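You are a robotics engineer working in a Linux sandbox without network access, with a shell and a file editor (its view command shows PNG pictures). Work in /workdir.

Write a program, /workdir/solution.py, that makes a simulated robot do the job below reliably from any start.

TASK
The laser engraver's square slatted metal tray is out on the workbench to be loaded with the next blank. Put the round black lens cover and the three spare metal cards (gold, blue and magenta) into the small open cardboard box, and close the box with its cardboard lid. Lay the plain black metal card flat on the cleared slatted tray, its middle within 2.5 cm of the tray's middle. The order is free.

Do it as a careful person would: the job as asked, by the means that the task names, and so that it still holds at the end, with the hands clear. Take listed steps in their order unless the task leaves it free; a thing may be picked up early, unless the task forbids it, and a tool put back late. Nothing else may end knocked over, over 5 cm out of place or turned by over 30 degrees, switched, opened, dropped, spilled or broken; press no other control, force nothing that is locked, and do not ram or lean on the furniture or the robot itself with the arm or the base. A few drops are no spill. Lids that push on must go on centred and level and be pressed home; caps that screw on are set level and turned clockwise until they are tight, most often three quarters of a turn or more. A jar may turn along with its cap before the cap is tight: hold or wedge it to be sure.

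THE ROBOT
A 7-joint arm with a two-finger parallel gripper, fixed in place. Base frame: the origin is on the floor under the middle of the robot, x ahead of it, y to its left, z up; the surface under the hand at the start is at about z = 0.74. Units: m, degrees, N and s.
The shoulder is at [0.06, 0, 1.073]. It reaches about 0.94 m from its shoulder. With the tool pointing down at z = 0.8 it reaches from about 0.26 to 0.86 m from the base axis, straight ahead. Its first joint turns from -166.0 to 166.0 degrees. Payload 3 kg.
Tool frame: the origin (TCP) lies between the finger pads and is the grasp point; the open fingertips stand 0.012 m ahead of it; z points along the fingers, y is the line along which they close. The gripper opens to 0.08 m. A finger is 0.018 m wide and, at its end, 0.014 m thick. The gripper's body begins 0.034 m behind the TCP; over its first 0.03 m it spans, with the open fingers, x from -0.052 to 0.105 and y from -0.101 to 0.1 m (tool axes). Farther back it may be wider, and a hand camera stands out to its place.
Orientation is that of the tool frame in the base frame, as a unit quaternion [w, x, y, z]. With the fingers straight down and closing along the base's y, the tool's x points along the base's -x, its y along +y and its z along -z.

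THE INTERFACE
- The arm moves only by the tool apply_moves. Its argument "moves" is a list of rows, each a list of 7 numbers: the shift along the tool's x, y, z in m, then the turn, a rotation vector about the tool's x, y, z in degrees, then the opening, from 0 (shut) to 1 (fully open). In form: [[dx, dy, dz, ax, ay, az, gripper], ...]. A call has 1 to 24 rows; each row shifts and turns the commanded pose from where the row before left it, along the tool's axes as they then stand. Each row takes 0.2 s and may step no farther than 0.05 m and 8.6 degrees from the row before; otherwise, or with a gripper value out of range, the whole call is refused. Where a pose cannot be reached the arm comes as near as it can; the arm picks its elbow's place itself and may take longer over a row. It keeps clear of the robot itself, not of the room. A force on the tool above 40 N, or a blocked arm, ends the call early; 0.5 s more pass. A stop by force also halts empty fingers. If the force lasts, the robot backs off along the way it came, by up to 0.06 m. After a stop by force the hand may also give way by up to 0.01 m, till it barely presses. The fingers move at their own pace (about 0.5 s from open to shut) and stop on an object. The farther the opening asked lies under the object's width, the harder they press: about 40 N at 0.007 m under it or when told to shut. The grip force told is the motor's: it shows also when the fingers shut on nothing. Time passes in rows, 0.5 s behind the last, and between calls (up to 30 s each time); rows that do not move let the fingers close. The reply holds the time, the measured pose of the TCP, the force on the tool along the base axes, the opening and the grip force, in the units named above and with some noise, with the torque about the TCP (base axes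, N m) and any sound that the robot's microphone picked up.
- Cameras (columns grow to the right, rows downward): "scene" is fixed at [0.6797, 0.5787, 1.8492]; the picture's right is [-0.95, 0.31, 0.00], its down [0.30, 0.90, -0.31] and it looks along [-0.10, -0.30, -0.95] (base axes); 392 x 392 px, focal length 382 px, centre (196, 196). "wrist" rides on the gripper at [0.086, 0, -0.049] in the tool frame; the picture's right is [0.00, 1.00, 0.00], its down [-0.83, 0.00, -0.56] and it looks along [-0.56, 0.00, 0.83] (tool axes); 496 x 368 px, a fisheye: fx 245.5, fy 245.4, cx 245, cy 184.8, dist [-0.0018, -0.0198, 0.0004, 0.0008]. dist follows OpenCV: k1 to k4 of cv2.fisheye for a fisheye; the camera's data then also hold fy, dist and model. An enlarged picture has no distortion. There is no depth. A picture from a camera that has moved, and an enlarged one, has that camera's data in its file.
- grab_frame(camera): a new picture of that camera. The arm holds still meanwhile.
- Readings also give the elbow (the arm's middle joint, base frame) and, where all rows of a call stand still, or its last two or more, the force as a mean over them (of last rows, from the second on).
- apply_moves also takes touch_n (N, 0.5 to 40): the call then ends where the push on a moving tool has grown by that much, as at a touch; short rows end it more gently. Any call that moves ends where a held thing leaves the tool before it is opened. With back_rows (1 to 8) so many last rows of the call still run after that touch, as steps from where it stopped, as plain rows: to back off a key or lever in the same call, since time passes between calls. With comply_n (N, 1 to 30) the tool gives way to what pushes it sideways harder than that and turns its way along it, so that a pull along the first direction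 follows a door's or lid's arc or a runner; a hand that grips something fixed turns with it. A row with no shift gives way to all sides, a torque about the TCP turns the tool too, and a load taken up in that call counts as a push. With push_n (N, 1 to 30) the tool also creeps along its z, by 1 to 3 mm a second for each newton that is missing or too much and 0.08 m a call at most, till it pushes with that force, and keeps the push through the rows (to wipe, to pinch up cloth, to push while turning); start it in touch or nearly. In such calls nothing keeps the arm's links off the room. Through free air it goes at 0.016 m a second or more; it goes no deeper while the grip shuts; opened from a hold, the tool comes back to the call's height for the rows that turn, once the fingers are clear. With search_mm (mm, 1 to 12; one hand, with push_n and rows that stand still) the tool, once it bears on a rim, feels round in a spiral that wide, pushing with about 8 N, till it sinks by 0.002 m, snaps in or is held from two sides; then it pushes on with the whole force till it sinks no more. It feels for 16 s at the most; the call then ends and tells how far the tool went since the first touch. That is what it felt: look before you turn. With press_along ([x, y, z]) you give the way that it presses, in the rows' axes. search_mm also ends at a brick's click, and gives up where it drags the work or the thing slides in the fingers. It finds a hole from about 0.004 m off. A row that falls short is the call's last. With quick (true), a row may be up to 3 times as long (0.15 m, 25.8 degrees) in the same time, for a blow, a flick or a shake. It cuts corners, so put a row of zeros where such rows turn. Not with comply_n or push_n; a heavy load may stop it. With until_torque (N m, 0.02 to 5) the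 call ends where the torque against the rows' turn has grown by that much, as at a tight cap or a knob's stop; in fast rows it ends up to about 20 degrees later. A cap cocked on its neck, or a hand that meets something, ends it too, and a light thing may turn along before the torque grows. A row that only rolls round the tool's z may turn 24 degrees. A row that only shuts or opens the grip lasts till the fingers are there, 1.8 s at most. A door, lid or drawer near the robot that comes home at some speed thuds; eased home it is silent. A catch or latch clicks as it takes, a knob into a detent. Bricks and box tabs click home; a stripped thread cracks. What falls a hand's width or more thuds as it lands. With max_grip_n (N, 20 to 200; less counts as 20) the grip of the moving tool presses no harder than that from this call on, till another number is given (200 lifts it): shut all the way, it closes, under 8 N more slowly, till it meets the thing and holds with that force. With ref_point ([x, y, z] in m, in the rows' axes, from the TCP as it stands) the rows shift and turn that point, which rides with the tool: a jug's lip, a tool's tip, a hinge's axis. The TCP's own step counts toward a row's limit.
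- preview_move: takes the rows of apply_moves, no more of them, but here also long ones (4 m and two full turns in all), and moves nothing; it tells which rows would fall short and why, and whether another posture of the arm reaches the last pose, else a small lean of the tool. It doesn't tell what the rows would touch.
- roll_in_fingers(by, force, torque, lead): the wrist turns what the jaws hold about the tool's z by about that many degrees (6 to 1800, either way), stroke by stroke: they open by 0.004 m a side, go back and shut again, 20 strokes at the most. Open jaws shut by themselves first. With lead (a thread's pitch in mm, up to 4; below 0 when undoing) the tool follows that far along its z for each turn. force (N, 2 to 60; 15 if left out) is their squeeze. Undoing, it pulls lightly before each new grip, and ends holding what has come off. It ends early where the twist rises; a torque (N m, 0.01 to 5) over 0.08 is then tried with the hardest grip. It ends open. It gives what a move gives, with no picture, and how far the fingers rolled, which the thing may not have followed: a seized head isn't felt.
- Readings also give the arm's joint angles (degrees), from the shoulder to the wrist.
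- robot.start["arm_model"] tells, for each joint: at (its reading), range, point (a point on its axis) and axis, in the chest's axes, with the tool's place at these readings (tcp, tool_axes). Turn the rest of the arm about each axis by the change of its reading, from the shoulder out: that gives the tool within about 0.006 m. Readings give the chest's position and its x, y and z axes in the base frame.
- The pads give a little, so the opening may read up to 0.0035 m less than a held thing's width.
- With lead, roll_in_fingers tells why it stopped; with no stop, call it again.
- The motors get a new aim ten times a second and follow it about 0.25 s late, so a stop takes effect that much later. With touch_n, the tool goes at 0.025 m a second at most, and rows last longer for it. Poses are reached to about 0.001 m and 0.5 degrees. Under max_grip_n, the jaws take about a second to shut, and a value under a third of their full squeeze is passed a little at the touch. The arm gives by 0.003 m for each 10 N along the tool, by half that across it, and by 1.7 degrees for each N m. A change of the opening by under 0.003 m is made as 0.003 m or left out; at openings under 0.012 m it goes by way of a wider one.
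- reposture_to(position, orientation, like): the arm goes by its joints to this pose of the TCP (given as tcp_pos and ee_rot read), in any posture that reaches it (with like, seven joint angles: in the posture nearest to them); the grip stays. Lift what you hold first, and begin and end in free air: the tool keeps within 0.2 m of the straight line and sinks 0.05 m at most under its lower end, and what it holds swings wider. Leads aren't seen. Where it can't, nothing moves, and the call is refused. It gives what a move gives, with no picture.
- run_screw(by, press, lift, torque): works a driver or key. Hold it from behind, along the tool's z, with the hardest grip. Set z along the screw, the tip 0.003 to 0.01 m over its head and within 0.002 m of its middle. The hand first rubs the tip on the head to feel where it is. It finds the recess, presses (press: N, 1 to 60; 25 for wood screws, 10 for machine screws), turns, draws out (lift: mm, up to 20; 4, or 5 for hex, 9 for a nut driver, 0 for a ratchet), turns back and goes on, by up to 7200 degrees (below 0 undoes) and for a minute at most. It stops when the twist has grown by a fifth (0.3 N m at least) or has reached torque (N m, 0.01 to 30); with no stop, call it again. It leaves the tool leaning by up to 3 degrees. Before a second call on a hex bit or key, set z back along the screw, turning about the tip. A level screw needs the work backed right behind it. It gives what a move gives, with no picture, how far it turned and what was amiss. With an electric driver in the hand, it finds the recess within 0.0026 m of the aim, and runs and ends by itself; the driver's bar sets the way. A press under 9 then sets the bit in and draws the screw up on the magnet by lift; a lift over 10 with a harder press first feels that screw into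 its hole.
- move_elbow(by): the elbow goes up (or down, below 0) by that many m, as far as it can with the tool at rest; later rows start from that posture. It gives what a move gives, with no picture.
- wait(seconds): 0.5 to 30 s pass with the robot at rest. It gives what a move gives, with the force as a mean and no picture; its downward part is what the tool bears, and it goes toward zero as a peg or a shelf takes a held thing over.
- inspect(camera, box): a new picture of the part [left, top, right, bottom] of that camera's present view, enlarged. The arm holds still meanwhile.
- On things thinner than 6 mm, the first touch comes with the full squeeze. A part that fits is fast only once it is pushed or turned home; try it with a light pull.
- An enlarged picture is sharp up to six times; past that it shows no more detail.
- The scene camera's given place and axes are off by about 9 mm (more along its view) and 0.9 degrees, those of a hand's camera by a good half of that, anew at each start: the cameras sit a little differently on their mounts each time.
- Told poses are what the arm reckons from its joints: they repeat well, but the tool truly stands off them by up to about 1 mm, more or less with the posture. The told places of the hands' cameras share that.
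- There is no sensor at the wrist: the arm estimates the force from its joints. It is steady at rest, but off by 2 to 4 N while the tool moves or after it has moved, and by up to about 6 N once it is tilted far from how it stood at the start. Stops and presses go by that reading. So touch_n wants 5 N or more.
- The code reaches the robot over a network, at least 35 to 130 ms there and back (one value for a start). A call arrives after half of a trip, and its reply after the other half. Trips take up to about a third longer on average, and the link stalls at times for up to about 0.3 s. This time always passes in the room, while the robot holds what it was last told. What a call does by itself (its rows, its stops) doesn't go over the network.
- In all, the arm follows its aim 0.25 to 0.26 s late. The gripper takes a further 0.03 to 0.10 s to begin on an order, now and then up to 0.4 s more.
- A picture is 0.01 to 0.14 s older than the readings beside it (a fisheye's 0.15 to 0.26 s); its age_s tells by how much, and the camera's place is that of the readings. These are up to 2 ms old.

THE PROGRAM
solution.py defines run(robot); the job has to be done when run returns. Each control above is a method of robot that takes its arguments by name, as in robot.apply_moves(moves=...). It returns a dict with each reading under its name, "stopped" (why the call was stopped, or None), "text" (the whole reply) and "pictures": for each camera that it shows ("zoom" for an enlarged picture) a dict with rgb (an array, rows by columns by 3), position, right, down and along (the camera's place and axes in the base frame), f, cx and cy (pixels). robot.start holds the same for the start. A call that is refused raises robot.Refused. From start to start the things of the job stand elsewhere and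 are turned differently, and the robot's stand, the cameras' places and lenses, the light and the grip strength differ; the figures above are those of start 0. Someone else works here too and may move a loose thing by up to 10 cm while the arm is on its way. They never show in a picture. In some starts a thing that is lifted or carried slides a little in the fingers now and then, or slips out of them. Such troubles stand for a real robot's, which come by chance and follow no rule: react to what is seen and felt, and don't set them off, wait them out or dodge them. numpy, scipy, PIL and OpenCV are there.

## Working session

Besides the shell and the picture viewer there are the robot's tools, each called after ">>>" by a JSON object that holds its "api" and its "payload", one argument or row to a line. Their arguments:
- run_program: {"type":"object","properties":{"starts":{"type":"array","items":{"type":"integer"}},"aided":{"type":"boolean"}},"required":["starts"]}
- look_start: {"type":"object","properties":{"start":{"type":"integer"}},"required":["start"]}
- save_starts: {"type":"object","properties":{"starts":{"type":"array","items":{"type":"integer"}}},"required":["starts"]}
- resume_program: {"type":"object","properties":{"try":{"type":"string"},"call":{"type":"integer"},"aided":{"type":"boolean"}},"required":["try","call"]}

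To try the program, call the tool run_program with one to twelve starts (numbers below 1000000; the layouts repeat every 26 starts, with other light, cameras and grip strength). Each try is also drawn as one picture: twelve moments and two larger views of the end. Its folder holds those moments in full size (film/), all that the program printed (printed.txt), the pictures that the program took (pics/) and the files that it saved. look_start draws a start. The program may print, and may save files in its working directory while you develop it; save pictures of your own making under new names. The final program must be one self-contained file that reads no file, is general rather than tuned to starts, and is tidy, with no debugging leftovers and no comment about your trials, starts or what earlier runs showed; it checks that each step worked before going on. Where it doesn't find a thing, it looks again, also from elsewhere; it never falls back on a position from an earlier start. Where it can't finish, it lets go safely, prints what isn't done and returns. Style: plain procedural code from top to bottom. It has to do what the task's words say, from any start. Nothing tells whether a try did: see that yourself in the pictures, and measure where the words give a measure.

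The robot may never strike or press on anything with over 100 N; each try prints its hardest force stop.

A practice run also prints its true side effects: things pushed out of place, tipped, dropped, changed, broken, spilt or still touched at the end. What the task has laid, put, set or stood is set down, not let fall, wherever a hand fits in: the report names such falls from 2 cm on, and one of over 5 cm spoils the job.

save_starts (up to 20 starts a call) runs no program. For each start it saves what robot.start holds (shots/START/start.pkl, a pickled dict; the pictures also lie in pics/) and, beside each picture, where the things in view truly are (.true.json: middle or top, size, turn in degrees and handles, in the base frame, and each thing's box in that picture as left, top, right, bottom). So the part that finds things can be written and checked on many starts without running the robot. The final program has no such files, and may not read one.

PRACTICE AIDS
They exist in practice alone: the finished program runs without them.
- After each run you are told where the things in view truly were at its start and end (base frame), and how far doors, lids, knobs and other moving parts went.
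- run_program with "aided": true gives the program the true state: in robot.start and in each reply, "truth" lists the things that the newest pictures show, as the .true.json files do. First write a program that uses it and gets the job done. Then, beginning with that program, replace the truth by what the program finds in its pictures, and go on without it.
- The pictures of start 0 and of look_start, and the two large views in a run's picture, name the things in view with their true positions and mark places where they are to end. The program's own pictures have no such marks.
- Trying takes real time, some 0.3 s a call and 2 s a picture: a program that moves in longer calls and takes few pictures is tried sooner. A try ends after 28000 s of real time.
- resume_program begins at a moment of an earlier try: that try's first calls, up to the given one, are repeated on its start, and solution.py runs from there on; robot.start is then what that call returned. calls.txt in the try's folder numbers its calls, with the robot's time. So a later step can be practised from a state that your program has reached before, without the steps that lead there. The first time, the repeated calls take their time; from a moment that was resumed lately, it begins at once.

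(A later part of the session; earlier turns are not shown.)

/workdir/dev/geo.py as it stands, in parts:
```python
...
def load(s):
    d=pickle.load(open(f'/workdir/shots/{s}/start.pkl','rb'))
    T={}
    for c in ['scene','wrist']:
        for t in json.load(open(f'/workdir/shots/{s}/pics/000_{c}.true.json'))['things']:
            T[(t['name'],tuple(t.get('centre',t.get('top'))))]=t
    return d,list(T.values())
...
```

>>> {"api": "run_program", "payload": {
  "starts": [1040,1041,1042,1043,1044,1045,1046,1047,1048,1049,1050,1051],
  "aided": true
}}

```text
start 1040: the program ran to its end; ended at 395 s after 265 calls; force stops 1, the hardest at 40 N; side effects: metal card was let fall 3 cm into its place; picture: runs/033_start1040/film.png
truly, at the start (base frame, m): black lens cover middle [0.53, 0.25, 0.759], turned -90.0 degrees; small mailing box middle [0.808, 0.074, 0.757], turned -166.0 degrees; metal card middle [0.452, 0.706, 0.74], turned 173.0 degrees; metal card middle [0.569, 0.099, 0.74], turned -66.0 degrees; metal card middle [0.447, -0.142, 0.74], turned 75.0 degrees; mailing box lid middle [0.596, -0.115, 0.748], turned -64.0 degrees; metal card middle [0.565, 0.522, 0.74], turned -90.0 degrees; slatted laser bed top [0.53, 0.25, 0.755], turned -89.0 degrees
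truly, at the end (base frame, m): small mailing box middle [0.811, 0.071, 0.757], turned -166.0 degrees; mailing box lid middle [0.811, 0.07, 0.771], turned -75.0 degrees; metal card middle [0.526, 0.246, 0.755], turned -90.0 degrees; slatted laser bed top [0.53, 0.25, 0.755], turned -89.0 degrees; slatted aluminium tray middle [0.53, 0.25, 0.747], turned -90.0 degrees; grey spacer middle [0.738, 0.284, 0.748], turned -90.0 degrees
truly, parts that move: amber laser shield slides from 0 (shut) to 165 (open) mm: 165 at the start, 165 to 165 on the way, 165 at the end; laser stop button slides from 0 (shut) to 5 (open) mm: 0 at the start, 0 to 0 on the way, 0 at the end; material dial turns from -50 (shut) to 50 (open) degrees: -50 at the start, -50 to -50 on the way, -50 at the end
Done.

start 1041: the program ran to its end; ended at 513 s after 338 calls; force stops 1, the hardest at 40 N; side effects: none; picture: runs/033_start1041/film.png
truly, at the start (base frame, m): black lens cover middle [0.375, 0.516, 0.759], turned -45.0 degrees; small mailing box middle [0.608, 0.509, 0.757], turned -45.0 degrees; metal card middle [0.12, 0.626, 0.74], turned 30.0 degrees; metal card middle [0.517, 0.301, 0.74], turned 62.0 degrees; metal card middle [0.672, 0.19, 0.74], turned 33.0 degrees; mailing box lid middle [0.73, 0.357, 0.748], turned -74.0 degrees; metal card middle [0.172, 0.767, 0.74], turned -45.0 degrees; slatted laser bed top [0.375, 0.516, 0.755], turned -44.0 degrees; slatted aluminium tray middle [0.375, 0.516, 0.747], turned -45.0 degrees
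truly, at the end (base frame, m): small mailing box middle [0.62, 0.513, 0.757], turned -45.0 degrees; mailing box lid middle [0.62, 0.514, 0.771], turned -45.0 degrees; metal card middle [0.371, 0.515, 0.755], turned -44.0 degrees; slatted laser bed top [0.375, 0.516, 0.755], turned -44.0 degrees; slatted aluminium tray middle [0.375, 0.516, 0.747], turned -45.0 degrees
truly, parts that move: amber laser shield slides from 0 (shut) to 165 (open) mm: 165 at the start, 165 to 165 on the way, 165 at the end; laser power switch turns from -12 (shut) to 12 (open) degrees: 12 at the start, 12 to 12 on the way, 12 at the end
Trying again: the arm stopped in row 7: the held thing left the tool; the commanded pose is now the measured one
Trying again: the arm stopped in row 3: the held thing left the tool; the commanded pose is now the measured one
Trying again: the arm stopped in row 7: the held thing left the tool; the commanded pose is now the measured one
Trying again: the arm stopped in row 5: the held thing left the tool; the commanded pose is now the measured one
Done.

start 1042: the program ran to its end; ended at 429 s after 288 calls; force stops 0; side effects: none; picture: runs/033_start1042/film.png
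truly, at the start (base frame, m): black lens cover middle [0.269, 0.552, 0.759], turned -45.0 degrees; small mailing box middle [0.631, 0.52, 0.757], turned 48.0 degrees; metal card middle [0.004, 0.843, 0.74], turned -122.0 degrees; metal card middle [0.311, 0.403, 0.74], turned -127.0 degrees; metal card middle [0.455, 0.368, 0.74], turned -10.0 degrees; mailing box lid middle [0.556, 0.241, 0.748], turned -72.0 degrees; metal card middle [0.303, 0.688, 0.74], turned -45.0 degrees; slatted laser bed top [0.269, 0.552, 0.755], turned -44.0 degrees; slatted aluminium tray middle [0.269, 0.552, 0.747], turned -45.0 degrees
truly, at the end (base frame, m): small mailing box middle [0.636, 0.52, 0.757], turned 48.0 degrees; mailing box lid middle [0.637, 0.52, 0.771], turned -42.0 degrees; metal card middle [0.268, 0.548, 0.755], turned -46.0 degrees; slatted laser bed top [0.269, 0.552, 0.755], turned -44.0 degrees; slatted aluminium tray middle [0.269, 0.552, 0.747], turned -45.0 degrees
truly, parts that move: amber laser shield slides from 0 (shut) to 165 (open) mm: 165 at the start, 165 to 165 on the way, 165 at the end; laser stop button slides from 0 (shut) to 5 (open) mm: 0 at the start, 0 to 0 on the way, 0 at the end; material dial turns from -50 (shut) to 50 (open) degrees: -50 at the start, -50 to -50 on the way, -50 at the end
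Trying again: the arm stopped in row 14: the held thing left the tool; the commanded pose is now the measured one
Trying again: the arm stopped in row 5: the held thing left the tool; the commanded pose is now the measured one
Trying again: the arm stopped in row 3: the held thing left the tool; the commanded pose is now the measured one
Done.

start 1043: the program ran to its end; ended at 383 s after 253 calls; force stops 0; side effects: none; picture: runs/033_start1043/film.png
truly, at the start (base frame, m): black lens cover middle [0.375, 0.516, 0.759], turned -45.0 degrees; small mailing box middle [0.631, 0.504, 0.757], turned -22.0 degrees; metal card middle [0.016, 0.841, 0.74], turned -66.0 degrees; metal card middle [0.563, 0.272, 0.74], turned -35.0 degrees; metal card middle [0.649, 0.216, 0.74], turned -118.0 degrees; mailing box lid middle [0.764, 0.301, 0.748], turned -45.0 degrees; metal card middle [0.218, 0.75, 0.74], turned -45.0 degrees; slatted laser bed top [0.375, 0.516, 0.755], turned -44.0 degrees; slatted aluminium tray middle [0.375, 0.516, 0.747], turned -45.0 degrees; grey spacer middle [0.498, 0.687, 0.748], turned -45.0 degrees
truly, at the end (base frame, m): small mailing box middle [0.642, 0.513, 0.757], turned -23.0 degrees; mailing box lid middle [0.643, 0.513, 0.771], turned -23.0 degrees; metal card middle [0.377, 0.505, 0.755], turned -46.0 degrees; slatted laser bed top [0.378, 0.514, 0.755], turned -44.0 degrees; slatted aluminium tray middle [0.378, 0.514, 0.747], turned -45.0 degrees
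truly, parts that move: amber laser shield slides from 0 (shut) to 165 (open) mm: 165 at the start, 165 to 165 on the way, 165 at the end; material dial turns from -50 (shut) to 50 (open) degrees: -50 at the start, -50 to -50 on the way, -50 at the end; laser stop button slides from 0 (shut) to 5 (open) mm: 0 at the start, 0 to 0 on the way, 0 at the end
Done.

start 1044: the program ran to its end; ended at 420 s after 300 calls; force stops 0; side effects: mailer was pushed out of place; picture: runs/033_start1044/film.png
truly, at the start (base frame, m): black lens cover middle [0.63, 0.15, 0.759], turned -90.0 degrees; small mailing box middle [0.849, -0.058, 0.757], turned 167.0 degrees; metal card middle [0.74, 0.465, 0.74], turned -167.0 degrees; metal card middle [0.62, 0.033, 0.74], turned -102.0 degrees; metal card middle [0.652, -0.134, 0.74], turned -95.0 degrees; mailing box lid middle [0.71, -0.28, 0.748], turned -33.0 degrees; metal card middle [0.594, 0.369, 0.74], turned -90.0 degrees; slatted laser bed top [0.63, 0.15, 0.755], turned -89.0 degrees
truly, at the end (base frame, m): black lens cover middle [0.966, -0.006, 0.75], turned -109.0 degrees; small mailing box middle [0.988, -0.001, 0.757], turned 175.0 degrees; metal card middle [0.967, -0.007, 0.754], turned 86.0 degrees; metal card middle [0.983, -0.005, 0.744], turned -94.0 degrees; mailing box lid middle [0.878, -0.091, 0.767], turned -25.0 degrees; metal card middle [0.626, 0.148, 0.755], turned -90.0 degrees; slatted laser bed top [0.63, 0.149, 0.755], turned -89.0 degrees; slatted aluminium tray middle [0.63, 0.149, 0.747], turned -90.0 degrees
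truly, parts that move: amber laser shield slides from 0 (shut) to 165 (open) mm: 165 at the start, 165 to 165 on the way, 165 at the end; laser stop button slides from 0 (shut) to 5 (open) mm: 0 at the start, 0 to 0 on the way, 0 at the end; material dial turns from -50 (shut) to 50 (open) degrees: -50 at the start, -50 to -50 on the way, -50 at the end
Trying again: the arm stopped in row 4: the held thing left the tool; the commanded pose is now the measured one
Trying again: the arm stopped in row 6: the held thing left the tool; the commanded pose is now the measured one
Trying again: the box is not where it was
Trying again: the fingers found no room beside what they were to push
Trying again: the fingers found no room beside what they were to push
Trying again: the fingers found no room beside what they were to push
Trying again: the fingers found no room beside what they were to push
Trying again: the fingers found no room beside what they were to push
Trying again: the fingers found no room beside what they were to push
Not done: the box is not closed

start 1045: the program ran to its end; ended at 494 s after 328 calls; force stops 0; side effects: mailer was pushed out of place; picture: runs/033_start1045/film.png
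truly, at the start (base frame, m): black lens cover middle [0.63, 0.15, 0.759], turned -90.0 degrees; small mailing box middle [0.809, -0.109, 0.757], turned 137.0 degrees; metal card middle [0.721, 0.557, 0.74], turned 33.0 degrees; metal card middle [0.556, 0.008, 0.74], turned -68.0 degrees; metal card middle [0.602, -0.102, 0.74], turned -163.0 degrees; mailing box lid middle [0.595, -0.242, 0.748], turned -96.0 degrees; metal card middle [0.543, 0.344, 0.74], turned -90.0 degrees; slatted laser bed top [0.63, 0.15, 0.755], turned -89.0 degrees
truly, at the end (base frame, m): small mailing box middle [0.878, -0.173, 0.757], turned 136.0 degrees; mailing box lid middle [0.879, -0.174, 0.771], turned -44.0 degrees; metal card middle [0.625, 0.15, 0.755], turned -90.0 degrees; slatted laser bed top [0.63, 0.151, 0.755], turned -89.0 degrees; slatted aluminium tray middle [0.63, 0.151, 0.747], turned -90.0 degrees
truly, parts that move: amber laser shield slides from 0 (shut) to 165 (open) mm: 165 at the start, 165 to 165 on the way, 165 at the end; laser stop button slides from 0 (shut) to 5 (open) mm: 0 at the start, 0 to 0 on the way, 0 at the end
Trying again: the box is not where it was
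Trying again: the arm stopped in row 8: the held thing left the tool; the commanded pose is now the measured one
Done.

start 1046: the program ran to its end; ended at 440 s after 299 calls; force stops 0; side effects: none; picture: runs/033_start1046/film.png
truly, at the start (base frame, m): black lens cover middle [0.304, 0.516, 0.759], turned -45.0 degrees; small mailing box middle [0.643, 0.532, 0.757], turned -59.0 degrees; metal card middle [0.228, 0.621, 0.74], turned -163.0 degrees; metal card middle [0.363, 0.392, 0.74], turned -116.0 degrees; metal card middle [0.511, 0.424, 0.74], turned -119.0 degrees; mailing box lid middle [0.587, 0.255, 0.748], turned 17.0 degrees; metal card middle [0.291, 0.706, 0.74], turned -45.0 degrees; slatted laser bed top [0.304, 0.516, 0.755], turned -44.0 degrees
truly, at the end (base frame, m): small mailing box middle [0.655, 0.532, 0.757], turned -59.0 degrees; mailing box lid middle [0.655, 0.532, 0.771], turned 31.0 degrees; metal card middle [0.302, 0.512, 0.755], turned -46.0 degrees; slatted laser bed top [0.303, 0.517, 0.755], turned -44.0 degrees; slatted aluminium tray middle [0.303, 0.517, 0.747], turned -45.0 degrees
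truly, parts that move: amber laser shield slides from 0 (shut) to 165 (open) mm: 165 at the start, 165 to 165 on the way, 165 at the end; laser stop button slides from 0 (shut) to 5 (open) mm: 0 at the start, 0 to 0 on the way, 0 at the end; material dial turns from -50 (shut) to 50 (open) degrees: -50 at the start, -50 to -50 on the way, -50 at the end
Trying again: the arm stopped in row 9: the held thing left the tool; the commanded pose is now the measured one
Trying again: the arm stopped in row 7: the held thing left the tool; the commanded pose is now the measured one
Trying again: the arm stopped in row 9: the held thing left the tool; the commanded pose is now the measured one
Trying again: the arm stopped in row 3: the held thing left the tool; the commanded pose is now the measured one
Trying again: it found no way there; nothing moved
Done.

start 1047: the program ran to its end; ended at 412 s after 273 calls; force stops 0; side effects: none; picture: runs/033_start1047/film.png
truly, at the start (base frame, m): black lens cover middle [0.587, -0.304, 0.759], turned -135.0 degrees; small mailing box middle [0.576, -0.579, 0.757], turned -67.0 degrees; metal card middle [0.929, -0.017, 0.74], turned 112.0 degrees; metal card middle [0.426, -0.411, 0.74], turned -167.0 degrees; metal card middle [0.253, -0.614, 0.74], turned 170.0 degrees; mailing box lid middle [0.386, -0.703, 0.748], turned -113.0 degrees; metal card middle [0.807, -0.19, 0.74], turned -135.0 degrees; slatted laser bed top [0.587, -0.304, 0.755], turned -134.0 degrees
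truly, at the end (base frame, m): small mailing box middle [0.583, -0.573, 0.757], turned -68.0 degrees; mailing box lid middle [0.583, -0.572, 0.771], turned -68.0 degrees; metal card middle [0.582, -0.302, 0.755], turned -136.0 degrees; slatted laser bed top [0.587, -0.304, 0.755], turned -134.0 degrees; slatted aluminium tray middle [0.587, -0.304, 0.747], turned -135.0 degrees
truly, parts that move: amber laser shield slides from 0 (shut) to 165 (open) mm: 165 at the start, 165 to 165 on the way, 165 at the end; laser stop button slides from 0 (shut) to 5 (open) mm: 0 at the start, 0 to 0 on the way, 0 at the end
Done.

start 1048: the program ran to its end; ended at 344 s after 236 calls; force stops 1, the hardest at 40 N; side effects: none; picture: runs/033_start1048/film.png
truly, at the start (base frame, m): black lens cover middle [0.339, 0.41, 0.759], turned -45.0 degrees; small mailing box middle [0.634, 0.442, 0.757], turned 140.0 degrees; metal card middle [0.082, 0.792, 0.74], turned 62.0 degrees; metal card middle [0.448, 0.274, 0.74], turned 111.0 degrees; metal card middle [0.485, 0.16, 0.74], turned 73.0 degrees; mailing box lid middle [0.652, 0.214, 0.748], turned -146.0 degrees; metal card middle [0.143, 0.701, 0.74], turned -45.0 degrees; slatted laser bed top [0.339, 0.41, 0.755], turned -44.0 degrees; slatted aluminium tray middle [0.339, 0.41, 0.747], turned -45.0 degrees
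truly, at the end (base frame, m): small mailing box middle [0.639, 0.44, 0.757], turned 140.0 degrees; mailing box lid middle [0.639, 0.439, 0.771], turned -130.0 degrees; metal card middle [0.335, 0.41, 0.755], turned -44.0 degrees; slatted laser bed top [0.34, 0.41, 0.755], turned -44.0 degrees; slatted aluminium tray middle [0.34, 0.41, 0.747], turned -45.0 degrees; grey spacer middle [0.462, 0.581, 0.748], turned -45.0 degrees
truly, parts that move: amber laser shield slides from 0 (shut) to 165 (open) mm: 165 at the start, 165 to 165 on the way, 165 at the end; laser power switch turns from -12 (shut) to 12 (open) degrees: 12 at the start, 12 to 12 on the way, 12 at the end; laser stop button slides from 0 (shut) to 5 (open) mm: 0 at the start, 0 to 0 on the way, 0 at the end; material dial turns from -50 (shut) to 50 (open) degrees: -50 at the start, -50 to -50 on the way, -50 at the end
Done.

start 1049: the program ran to its end; ended at 329 s after 224 calls; force stops 0; side effects: none; picture: runs/033_start1049/film.png
truly, at the start (base frame, m): black lens cover middle [0.339, 0.34, 0.759], turned -45.0 degrees; small mailing box middle [0.701, 0.38, 0.757], turned -30.0 degrees; metal card middle [0.085, 0.571, 0.74], turned -5.0 degrees; metal card middle [0.495, 0.214, 0.74], turned 155.0 degrees; metal card middle [0.462, 0.096, 0.74], turned -153.0 degrees; mailing box lid middle [0.668, 0.046, 0.748], turned -111.0 degrees; metal card middle [0.256, 0.447, 0.74], turned -45.0 degrees; slatted laser bed top [0.339, 0.34, 0.755], turned -44.0 degrees
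truly, at the end (base frame, m): small mailing box middle [0.7, 0.384, 0.757], turned -30.0 degrees; mailing box lid middle [0.701, 0.384, 0.771], turned -120.0 degrees; metal card middle [0.335, 0.336, 0.755], turned -44.0 degrees; slatted laser bed top [0.339, 0.34, 0.755], turned -44.0 degrees; slatted aluminium tray middle [0.339, 0.34, 0.747], turned -45.0 degrees; grey spacer middle [0.462, 0.51, 0.748], turned -45.0 degrees
truly, parts that move: amber laser shield slides from 0 (shut) to 165 (open) mm: 165 at the start, 165 to 165 on the way, 165 at the end; laser stop button slides from 0 (shut) to 5 (open) mm: 0 at the start, 0 to 0 on the way, 0 at the end; material dial turns from -50 (shut) to 50 (open) degrees: -50 at the start, -50 to -50 on the way, -50 at the end
Done.

start 1050: the program ran to its end; ended at 367 s after 240 calls; force stops 1, the hardest at 40 N; side effects: none; picture: runs/033_start1050/film.png
truly, at the start (base frame, m): black lens cover middle [0.339, 0.481, 0.759], turned -45.0 degrees; small mailing box middle [0.636, 0.469, 0.757], turned 110.0 degrees; metal card middle [0.246, 0.625, 0.74], turned 102.0 degrees; metal card middle [0.53, 0.26, 0.74], turned 105.0 degrees; metal card middle [0.578, 0.141, 0.74], turned 164.0 degrees; mailing box lid middle [0.729, 0.24, 0.748], turned -21.0 degrees; metal card middle [0.0, 0.717, 0.74], turned -45.0 degrees; slatted laser bed top [0.339, 0.481, 0.755], turned -44.0 degrees
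truly, at the end (base frame, m): small mailing box middle [0.634, 0.468, 0.757], turned 110.0 degrees; mailing box lid middle [0.633, 0.469, 0.771], turned 20.0 degrees; metal card middle [0.336, 0.479, 0.755], turned -44.0 degrees; slatted laser bed top [0.34, 0.481, 0.755], turned -44.0 degrees; slatted aluminium tray middle [0.34, 0.481, 0.747], turned -45.0 degrees
truly, parts that move: amber laser shield slides from 0 (shut) to 165 (open) mm: 165 at the start, 165 to 165 on the way, 165 at the end; laser stop button slides from 0 (shut) to 5 (open) mm: 0 at the start, 0 to 0 on the way, 0 at the end
Done.

start 1051: the program ran to its end; ended at 334 s after 226 calls; force stops 0; side effects: none; picture: runs/033_start1051/film.png
truly, at the start (base frame, m): black lens cover middle [0.269, 0.481, 0.759], turned -45.0 degrees; small mailing box middle [0.642, 0.502, 0.757], turned -45.0 degrees; metal card middle [0.076, 0.662, 0.74], turned -119.0 degrees; metal card middle [0.327, 0.334, 0.74], turned -70.0 degrees; metal card middle [0.41, 0.29, 0.74], turned -72.0 degrees; mailing box lid middle [0.584, 0.235, 0.748], turned 45.0 degrees; metal card middle [0.18, 0.719, 0.74], turned -45.0 degrees; slatted laser bed top [0.269, 0.481, 0.755], turned -44.0 degrees; slatted aluminium tray middle [0.269, 0.481, 0.747], turned -45.0 degrees; grey spacer middle [0.391, 0.651, 0.748], turned -45.0 degrees
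truly, at the end (base frame, m): small mailing box middle [0.648, 0.498, 0.757], turned -46.0 degrees; mailing box lid middle [0.649, 0.498, 0.771], turned 44.0 degrees; metal card middle [0.266, 0.477, 0.755], turned -46.0 degrees; slatted laser bed top [0.269, 0.481, 0.755], turned -44.0 degrees; slatted aluminium tray middle [0.269, 0.481, 0.747], turned -45.0 degrees; grey spacer middle [0.391, 0.651, 0.748], turned -45.0 degrees
truly, parts that move: amber laser shield slides from 0 (shut) to 165 (open) mm: 165 at the start, 165 to 165 on the way, 165 at the end; laser power switch turns from -12 (shut) to 12 (open) degrees: 12 at the start, 12 to 12 on the way, 12 at the end; material dial turns from -50 (shut) to 50 (open) degrees: -50 at the start, -50 to -50 on the way, -50 at the end; laser stop button slides from 0 (shut) to 5 (open) mm: 0 at the start, 0 to 0 on the way, 0 at the end
Trying again: the arm stopped in row 3: the held thing left the tool; the commanded pose is now the measured one
Done.
```

```bash
cd /workdir && python3 dev/sum.py 033 | sed 's/|held.*|rel/|rel/' | cut -c1-150; F='s/the commanded pose is now the measured one//; s/(the readings are from after the stop)//'; for s in 1044 1045; do echo == $s; grep "STOP\|pick \[\|shove \[\|SHORT\|FAILED\|rim.*True\|fit_standing \[box\|TRUE\|RAISED" runs/033_start$s/log.txt | sed "$F" | sed 's/fit_standing .box .V. //' | cut -c1-120 | head -42 | tail -32; done; grep -B3 -A8 STOP runs/033_start1040/log.txt | sed "$F" | cut -c1-120
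```

```text
1040 c-1 sk20 |rel f8 l-0 z777 y-1 t5 |draw f1 l-0 z771 y1 t0 H ['-0.0002'] shoves 1 drags 3 misses 1
1041 c-1 sk32 |rel f14 l-0 z776 y0 t6 |draw f2 l1 z777 y0 t5 |draw f1 l1 z771 y0 t0 H ['0.0065', '-0.0003'] shoves 1 drags 2 misses 1
1042 c-1 sk36 |rel f11 l0 z776 y-1 t6 |draw f1 l-1 z771 y0 t0 H ['-0.0002'] shoves 1 drags 2 misses 0
1043 c-1 sk9 |rel f11 l-1 z776 y0 t6 |draw f2 l-0 z777 y0 t5 |draw f1 l-1 z771 y0 t0 H ['0.0071', '-0.0002'] shoves 1 drags 2 misses 0
1044 c-1 sk43 |rel f-142 l-13 z767 y-20 t13 H [] shoves 7 drags 2 misses 0
1045 c1 sk-11 |rel f13 l1 z776 y0 t6 |draw f1 l-1 z771 y0 t0 H ['0.0003'] shoves 6 drags 2 misses 0
1046 c-1 sk46 c-1 sk46 |rel f14 l-0 z776 y1 t6 |draw f4 l0 z777 y0 t5 |draw f0 l0 z771 y0 t0 H ['0.007', '0.0003'] shoves 1 drags 0 misses 0
1047 c1 sk-26 |rel f10 l1 z776 y0 t5 |draw f4 l1 z777 y0 t5 |draw f0 l1 z771 y0 t0 H ['0.0073', '-0.0004'] shoves 2 drags 3 misses 0
1048 c-1 sk22 |rel f12 l-0 z776 y1 t6 |draw f1 l-1 z771 y0 t0 H ['-0.0004'] shoves 1 drags 2 misses 0
1049 c1 sk-1 |rel f11 l1 z776 y0 t5 |draw f0 l0 z771 y0 t0 H ['0.0007'] shoves 2 drags 0 misses 0
1050 c1 sk-26 |rel f13 l-0 z776 y-1 t6 |draw f0 l1 z771 y0 t0 H ['-0.0002'] shoves 2 drags 2 misses 0
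1051 c-1 sk24 |rel f9 l-1 z777 y-1 t5 |draw f1 l0 z771 y0 t0 H ['-0.002'] shoves 1 drags 0 misses 0
== 1044
 95.0   (845,-57,0) 76] -> [(849,-59,0) 77.85 1]
 96.7   (844,-58,0) 76] -> [(849,-59,0) 77.87 1]
 96.7   pick [blue card]
116.6   (849,-59,0) -12.13] -> [(849,-59,0) -12.05 1]
128.0   (843,-56,0) 78] -> [(848,-59,0) 77.89 1]
129.7   (842,-57,0) 78] -> [(849,-59,0) 77.9 1]
129.7   pick [cover]
148.3   (849,-59,0) -12.1] -> [(849,-59,0) -12.02 1]
160.6   (843,-57,0) 78] -> [(849,-59,0) 77.93 1]
162.1   (843,-56,0) 78] -> [(849,-59,0) 77.92 1]
162.1   pick [gold card]
206.3   (849,-59,0) -12.08] -> [(850,-60,0) -12.07 1]
216.5   (843,-57,0) 78] -> [(849,-59,0) 77.86 1]
219.4   pick [black card]
256.7   (843,-57,0) 78] -> [(850,-58,0) 77.92 1]
283.1   shove [(675,-271,0) 147.2 0.745 (620,-235,0) 0]
299.4   TRUE before pinch_lid [([0.85, -0.058, 0.757], 168.0, 0), ([0.561, -0.196, 0.748], -33.0, 0)]
314.4   TRUE after pinch_lid [([0.85, -0.058, 0.757], 168.0, 0), ([0.561, -0.196, 0.748], -33.0, 0)]
322.3    (850,-58,0) -12.08] -> [(842,-57,0) -11.38 0.009709]
322.3   hook_lid RAISED Trouble('the box is not where it was')
322.3  close_box RAISED Trouble('the box is not where it was')
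324.1   TRUE before release_lid [([0.985, 0.0, 0.757], 175.0, 0), ([0.884, -0.083, 0.821], -33.0, 26)]
332.6   TRUE after release_lid [([0.986, 0.0, 0.757], 175.0, 0), ([0.876, -0.09, 0.767], -25.0, 13)]
336.3   (962,6,0) 80] -> [(984,-1,0) 83.97 0.5]
338.0   (965,5,0) 84] -> [(985,-1,0) 83.95 0.5616]
340.9   (971,2,0) 68] -> [(984,0,0) 84.69 0.6429]
340.9   shove [(919,6,0) 174.7 0.763 (790,18,0)]
347.2   shove RAISED Trouble('the fingers found no room beside what they were to push')
347.2  close_box RAISED Trouble('the fingers found no room beside what they were to push')
350.1   (964,6,0) 84] -> [(984,-1,0) 84.19 0.5479]
351.6   (965,6,0) 84] -> [(985,-1,0) 84.05 0.5556]
354.6   (968,-1,0) 80] -> [(984,0,0) 84.72 0.6364]
== 1045
105.7   pick [cover]
125.2   (809,-109,0) -43.27] -> [(809,-109,0) -43.27 0]
125.2  stow RAISED Trouble('the box is not where it was')
141.2   (870,-169,0) 46] -> [(881,-178,0) 46.58 1]
143.0   (874,-174,0) 46] -> [(882,-178,0) 46.6 1]
143.0   shove [(834,-133,0) 136.6 0.763 (795,-97,0)]
159.6   (840,-139,0) 46] -> [(842,-141,0) 46.13 1]
159.6   pick [cover]
174.5   STOP stopped in row 8: the held thing left the tool;  (627,-9,795)
174.5  stow RAISED Trouble('the arm stopped in row 8: the held thing left the tool; ')
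179.8   (839,-138,0) 46] -> [(842,-141,0) 46.2 1]
179.8   pick [cover]
218.8   (842,-141,0) -43.8] -> [(842,-141,0) -43.72 1]
231.4   (839,-138,0) 46] -> [(842,-141,0) 46.14 1]
233.0   (839,-138,0) 46] -> [(842,-141,0) 46.14 1]
233.0   pick [gold card]
284.6   (842,-141,0) -43.86] -> [(843,-141,0) -43.76 1]
295.6   (839,-138,0) 46] -> [(842,-142,0) 46.12 1]
298.7   pick [black card]
337.2   (839,-139,0) 46] -> [(842,-141,0) 46.18 1]
342.7   shove [(666,-249,0) 174 0.745 (620,-230,0) 17.1]
359.8   shove [(478,-261,0) 9.454 0.745 (495,-265,0) 6]
375.7   shove [(582,-313,0) 104.8 0.745 (571,-267,0) 1]
393.0   shove [(530,-129,0) 285.7 0.745 (529,-149,0) 6]
409.2   TRUE before pinch_lid [([0.843, -0.141, 0.757], 136.0, 0), ([0.559, -0.214, 0.748], -69.0, 0)]
424.6   TRUE after pinch_lid [([0.843, -0.141, 0.757], 136.0, 0), ([0.559, -0.214, 0.748], -69.0, 0)]
432.3    (842,-141,0) 46.18] -> [(842,-142,0) 46.35 0.88]
442.1    TRUE before release_lid [([0.835, -0.145, 0.757], 136.0, 0), ([0.842, -0.138, 0.802], -44.0, 27)]
450.6    TRUE after release_lid [([0.835, -0.145, 0.757], 136.0, 0), ([0.843, -0.135, 0.776], -44.0, 6)]
450.6   TRUE before draw_lid [([0.835, -0.145, 0.757], 136.0, 0), ([0.843, -0.135, 0.776], -44.0, 6)]
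464.8   TRUE after draw_lid [([0.841, -0.139, 0.757], 136.0, 0), ([0.842, -0.139, 0.771], -44.0, 0)]
476.3  shove [(783,-86,0) -43.65 0.76 (826,-127,0)]
 34.7    spot magenta card [0.9537 (568,99,0) 24] 0.00
 34.7    ERR magenta card (-1,-0) 0.0
 34.7    plan_grasp [magenta card (568,99,0) 24 V] -> [(0,0,0) (568,99,0) 24]
 42.2     STOP stopped in row 6: the force on the tool passed its limit at 40 N ;  (569,98,753)
 42.2    feel_down [0.736] -> 0.7402
 45.7    grip 0.0534 9.1
 52.2   fit_standing [box [V] (807,74,0) 14.17] -> [(808,74,0) 14.13 1]
 54.5    STOP stopped in row 5: the held thing left the tool;  (808,73,780)
 58.1   feel_down [0.74] -> 0.7446
 61.4  free_hand []
 61.4  stow [magenta card]
 63.9   spot box [0.7127 (803,72,0) 16] 0.24
 63.9   fit_standing [box [V] (803,72,0) 16] -> [(808,74,0) 14.2 1]
 63.9   ERR box (0,-0) 0.2
 63.9   spot magenta card [0.9687 (810,72,0) 14] 0.00
 63.9  free_hand []
```

```bash
cd /workdir && awk '$1>299 && $1<334' runs/033_start1044/log.txt | cut -c1-200; python3 - <<'EOF'
import pickle,numpy as np,cv2
ims=[]
for d,ts in (('033_start1044',[(314.4,0),(322.3,0),(324.1,1)]),('033_start1045',[(125.2,0),(218.8,0),(432.3,0)])):
    sh=pickle.load(open('runs/%s/shots.pkl'%d,'rb'))
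    for t,sc in ts:
        s=min([s for s in sh if (s['cam']['rgb'].shape[1]==392)==bool(sc)],key=lambda s:abs(s['clock']-t)); im=s['cam']['rgb']
        if sc: im=cv2.resize(im[50:234,50:298],(496,368))
        ims.append(im)
cv2.imwrite('/tmp/a.png',np.vstack([np.hstack(ims[:3]),np.hstack(ims[3:])])[...,::-1])
EOF
```

```text
299.4   spot lid [0.9529 (557,-197,0) 58] 0.23
299.4   fit_standing [lid [V] (557,-197,0) 58] -> [(559,-197,0) 57.46 1]
299.4   ERR lid (-2,-1) 0.5
299.4   plan_lid [(559,-197,0) 57.46 (850,-58,0) -12.08 3] -> [-32.54 -1 42.85 -12.08]
299.4   TRUE before pinch_lid [([0.85, -0.058, 0.757], 168.0, 0), ([0.561, -0.196, 0.748], -33.0, 0)]
299.4   pinch_lid [(559,-197,0) -32.54 -1 42.85]
314.4    grip 0.0151 29.8
314.4   TRUE after pinch_lid [([0.85, -0.058, 0.757], 168.0, 0), ([0.561, -0.196, 0.748], -33.0, 0)]
314.4   hook_lid [(559,-197,0) -32.54 -1 (850,-58,0) -12.08]
322.3    fit_standing [box [V] (850,-58,0) -12.08] -> [(842,-57,0) -11.38 0.009709]
322.3   hook_lid RAISED Trouble('the box is not where it was')
322.3  close_box RAISED Trouble('the box is not where it was')
322.3  free_hand []
324.1   TRUE before release_lid [([0.985, 0.0, 0.757], 175.0, 0), ([0.884, -0.083, 0.821], -33.0, 26)]
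324.1   release_lid [34.1]
332.6   TRUE after release_lid [([0.986, 0.0, 0.757], 175.0, 0), ([0.876, -0.09, 0.767], -25.0, 13)]
332.6  close_box []
```

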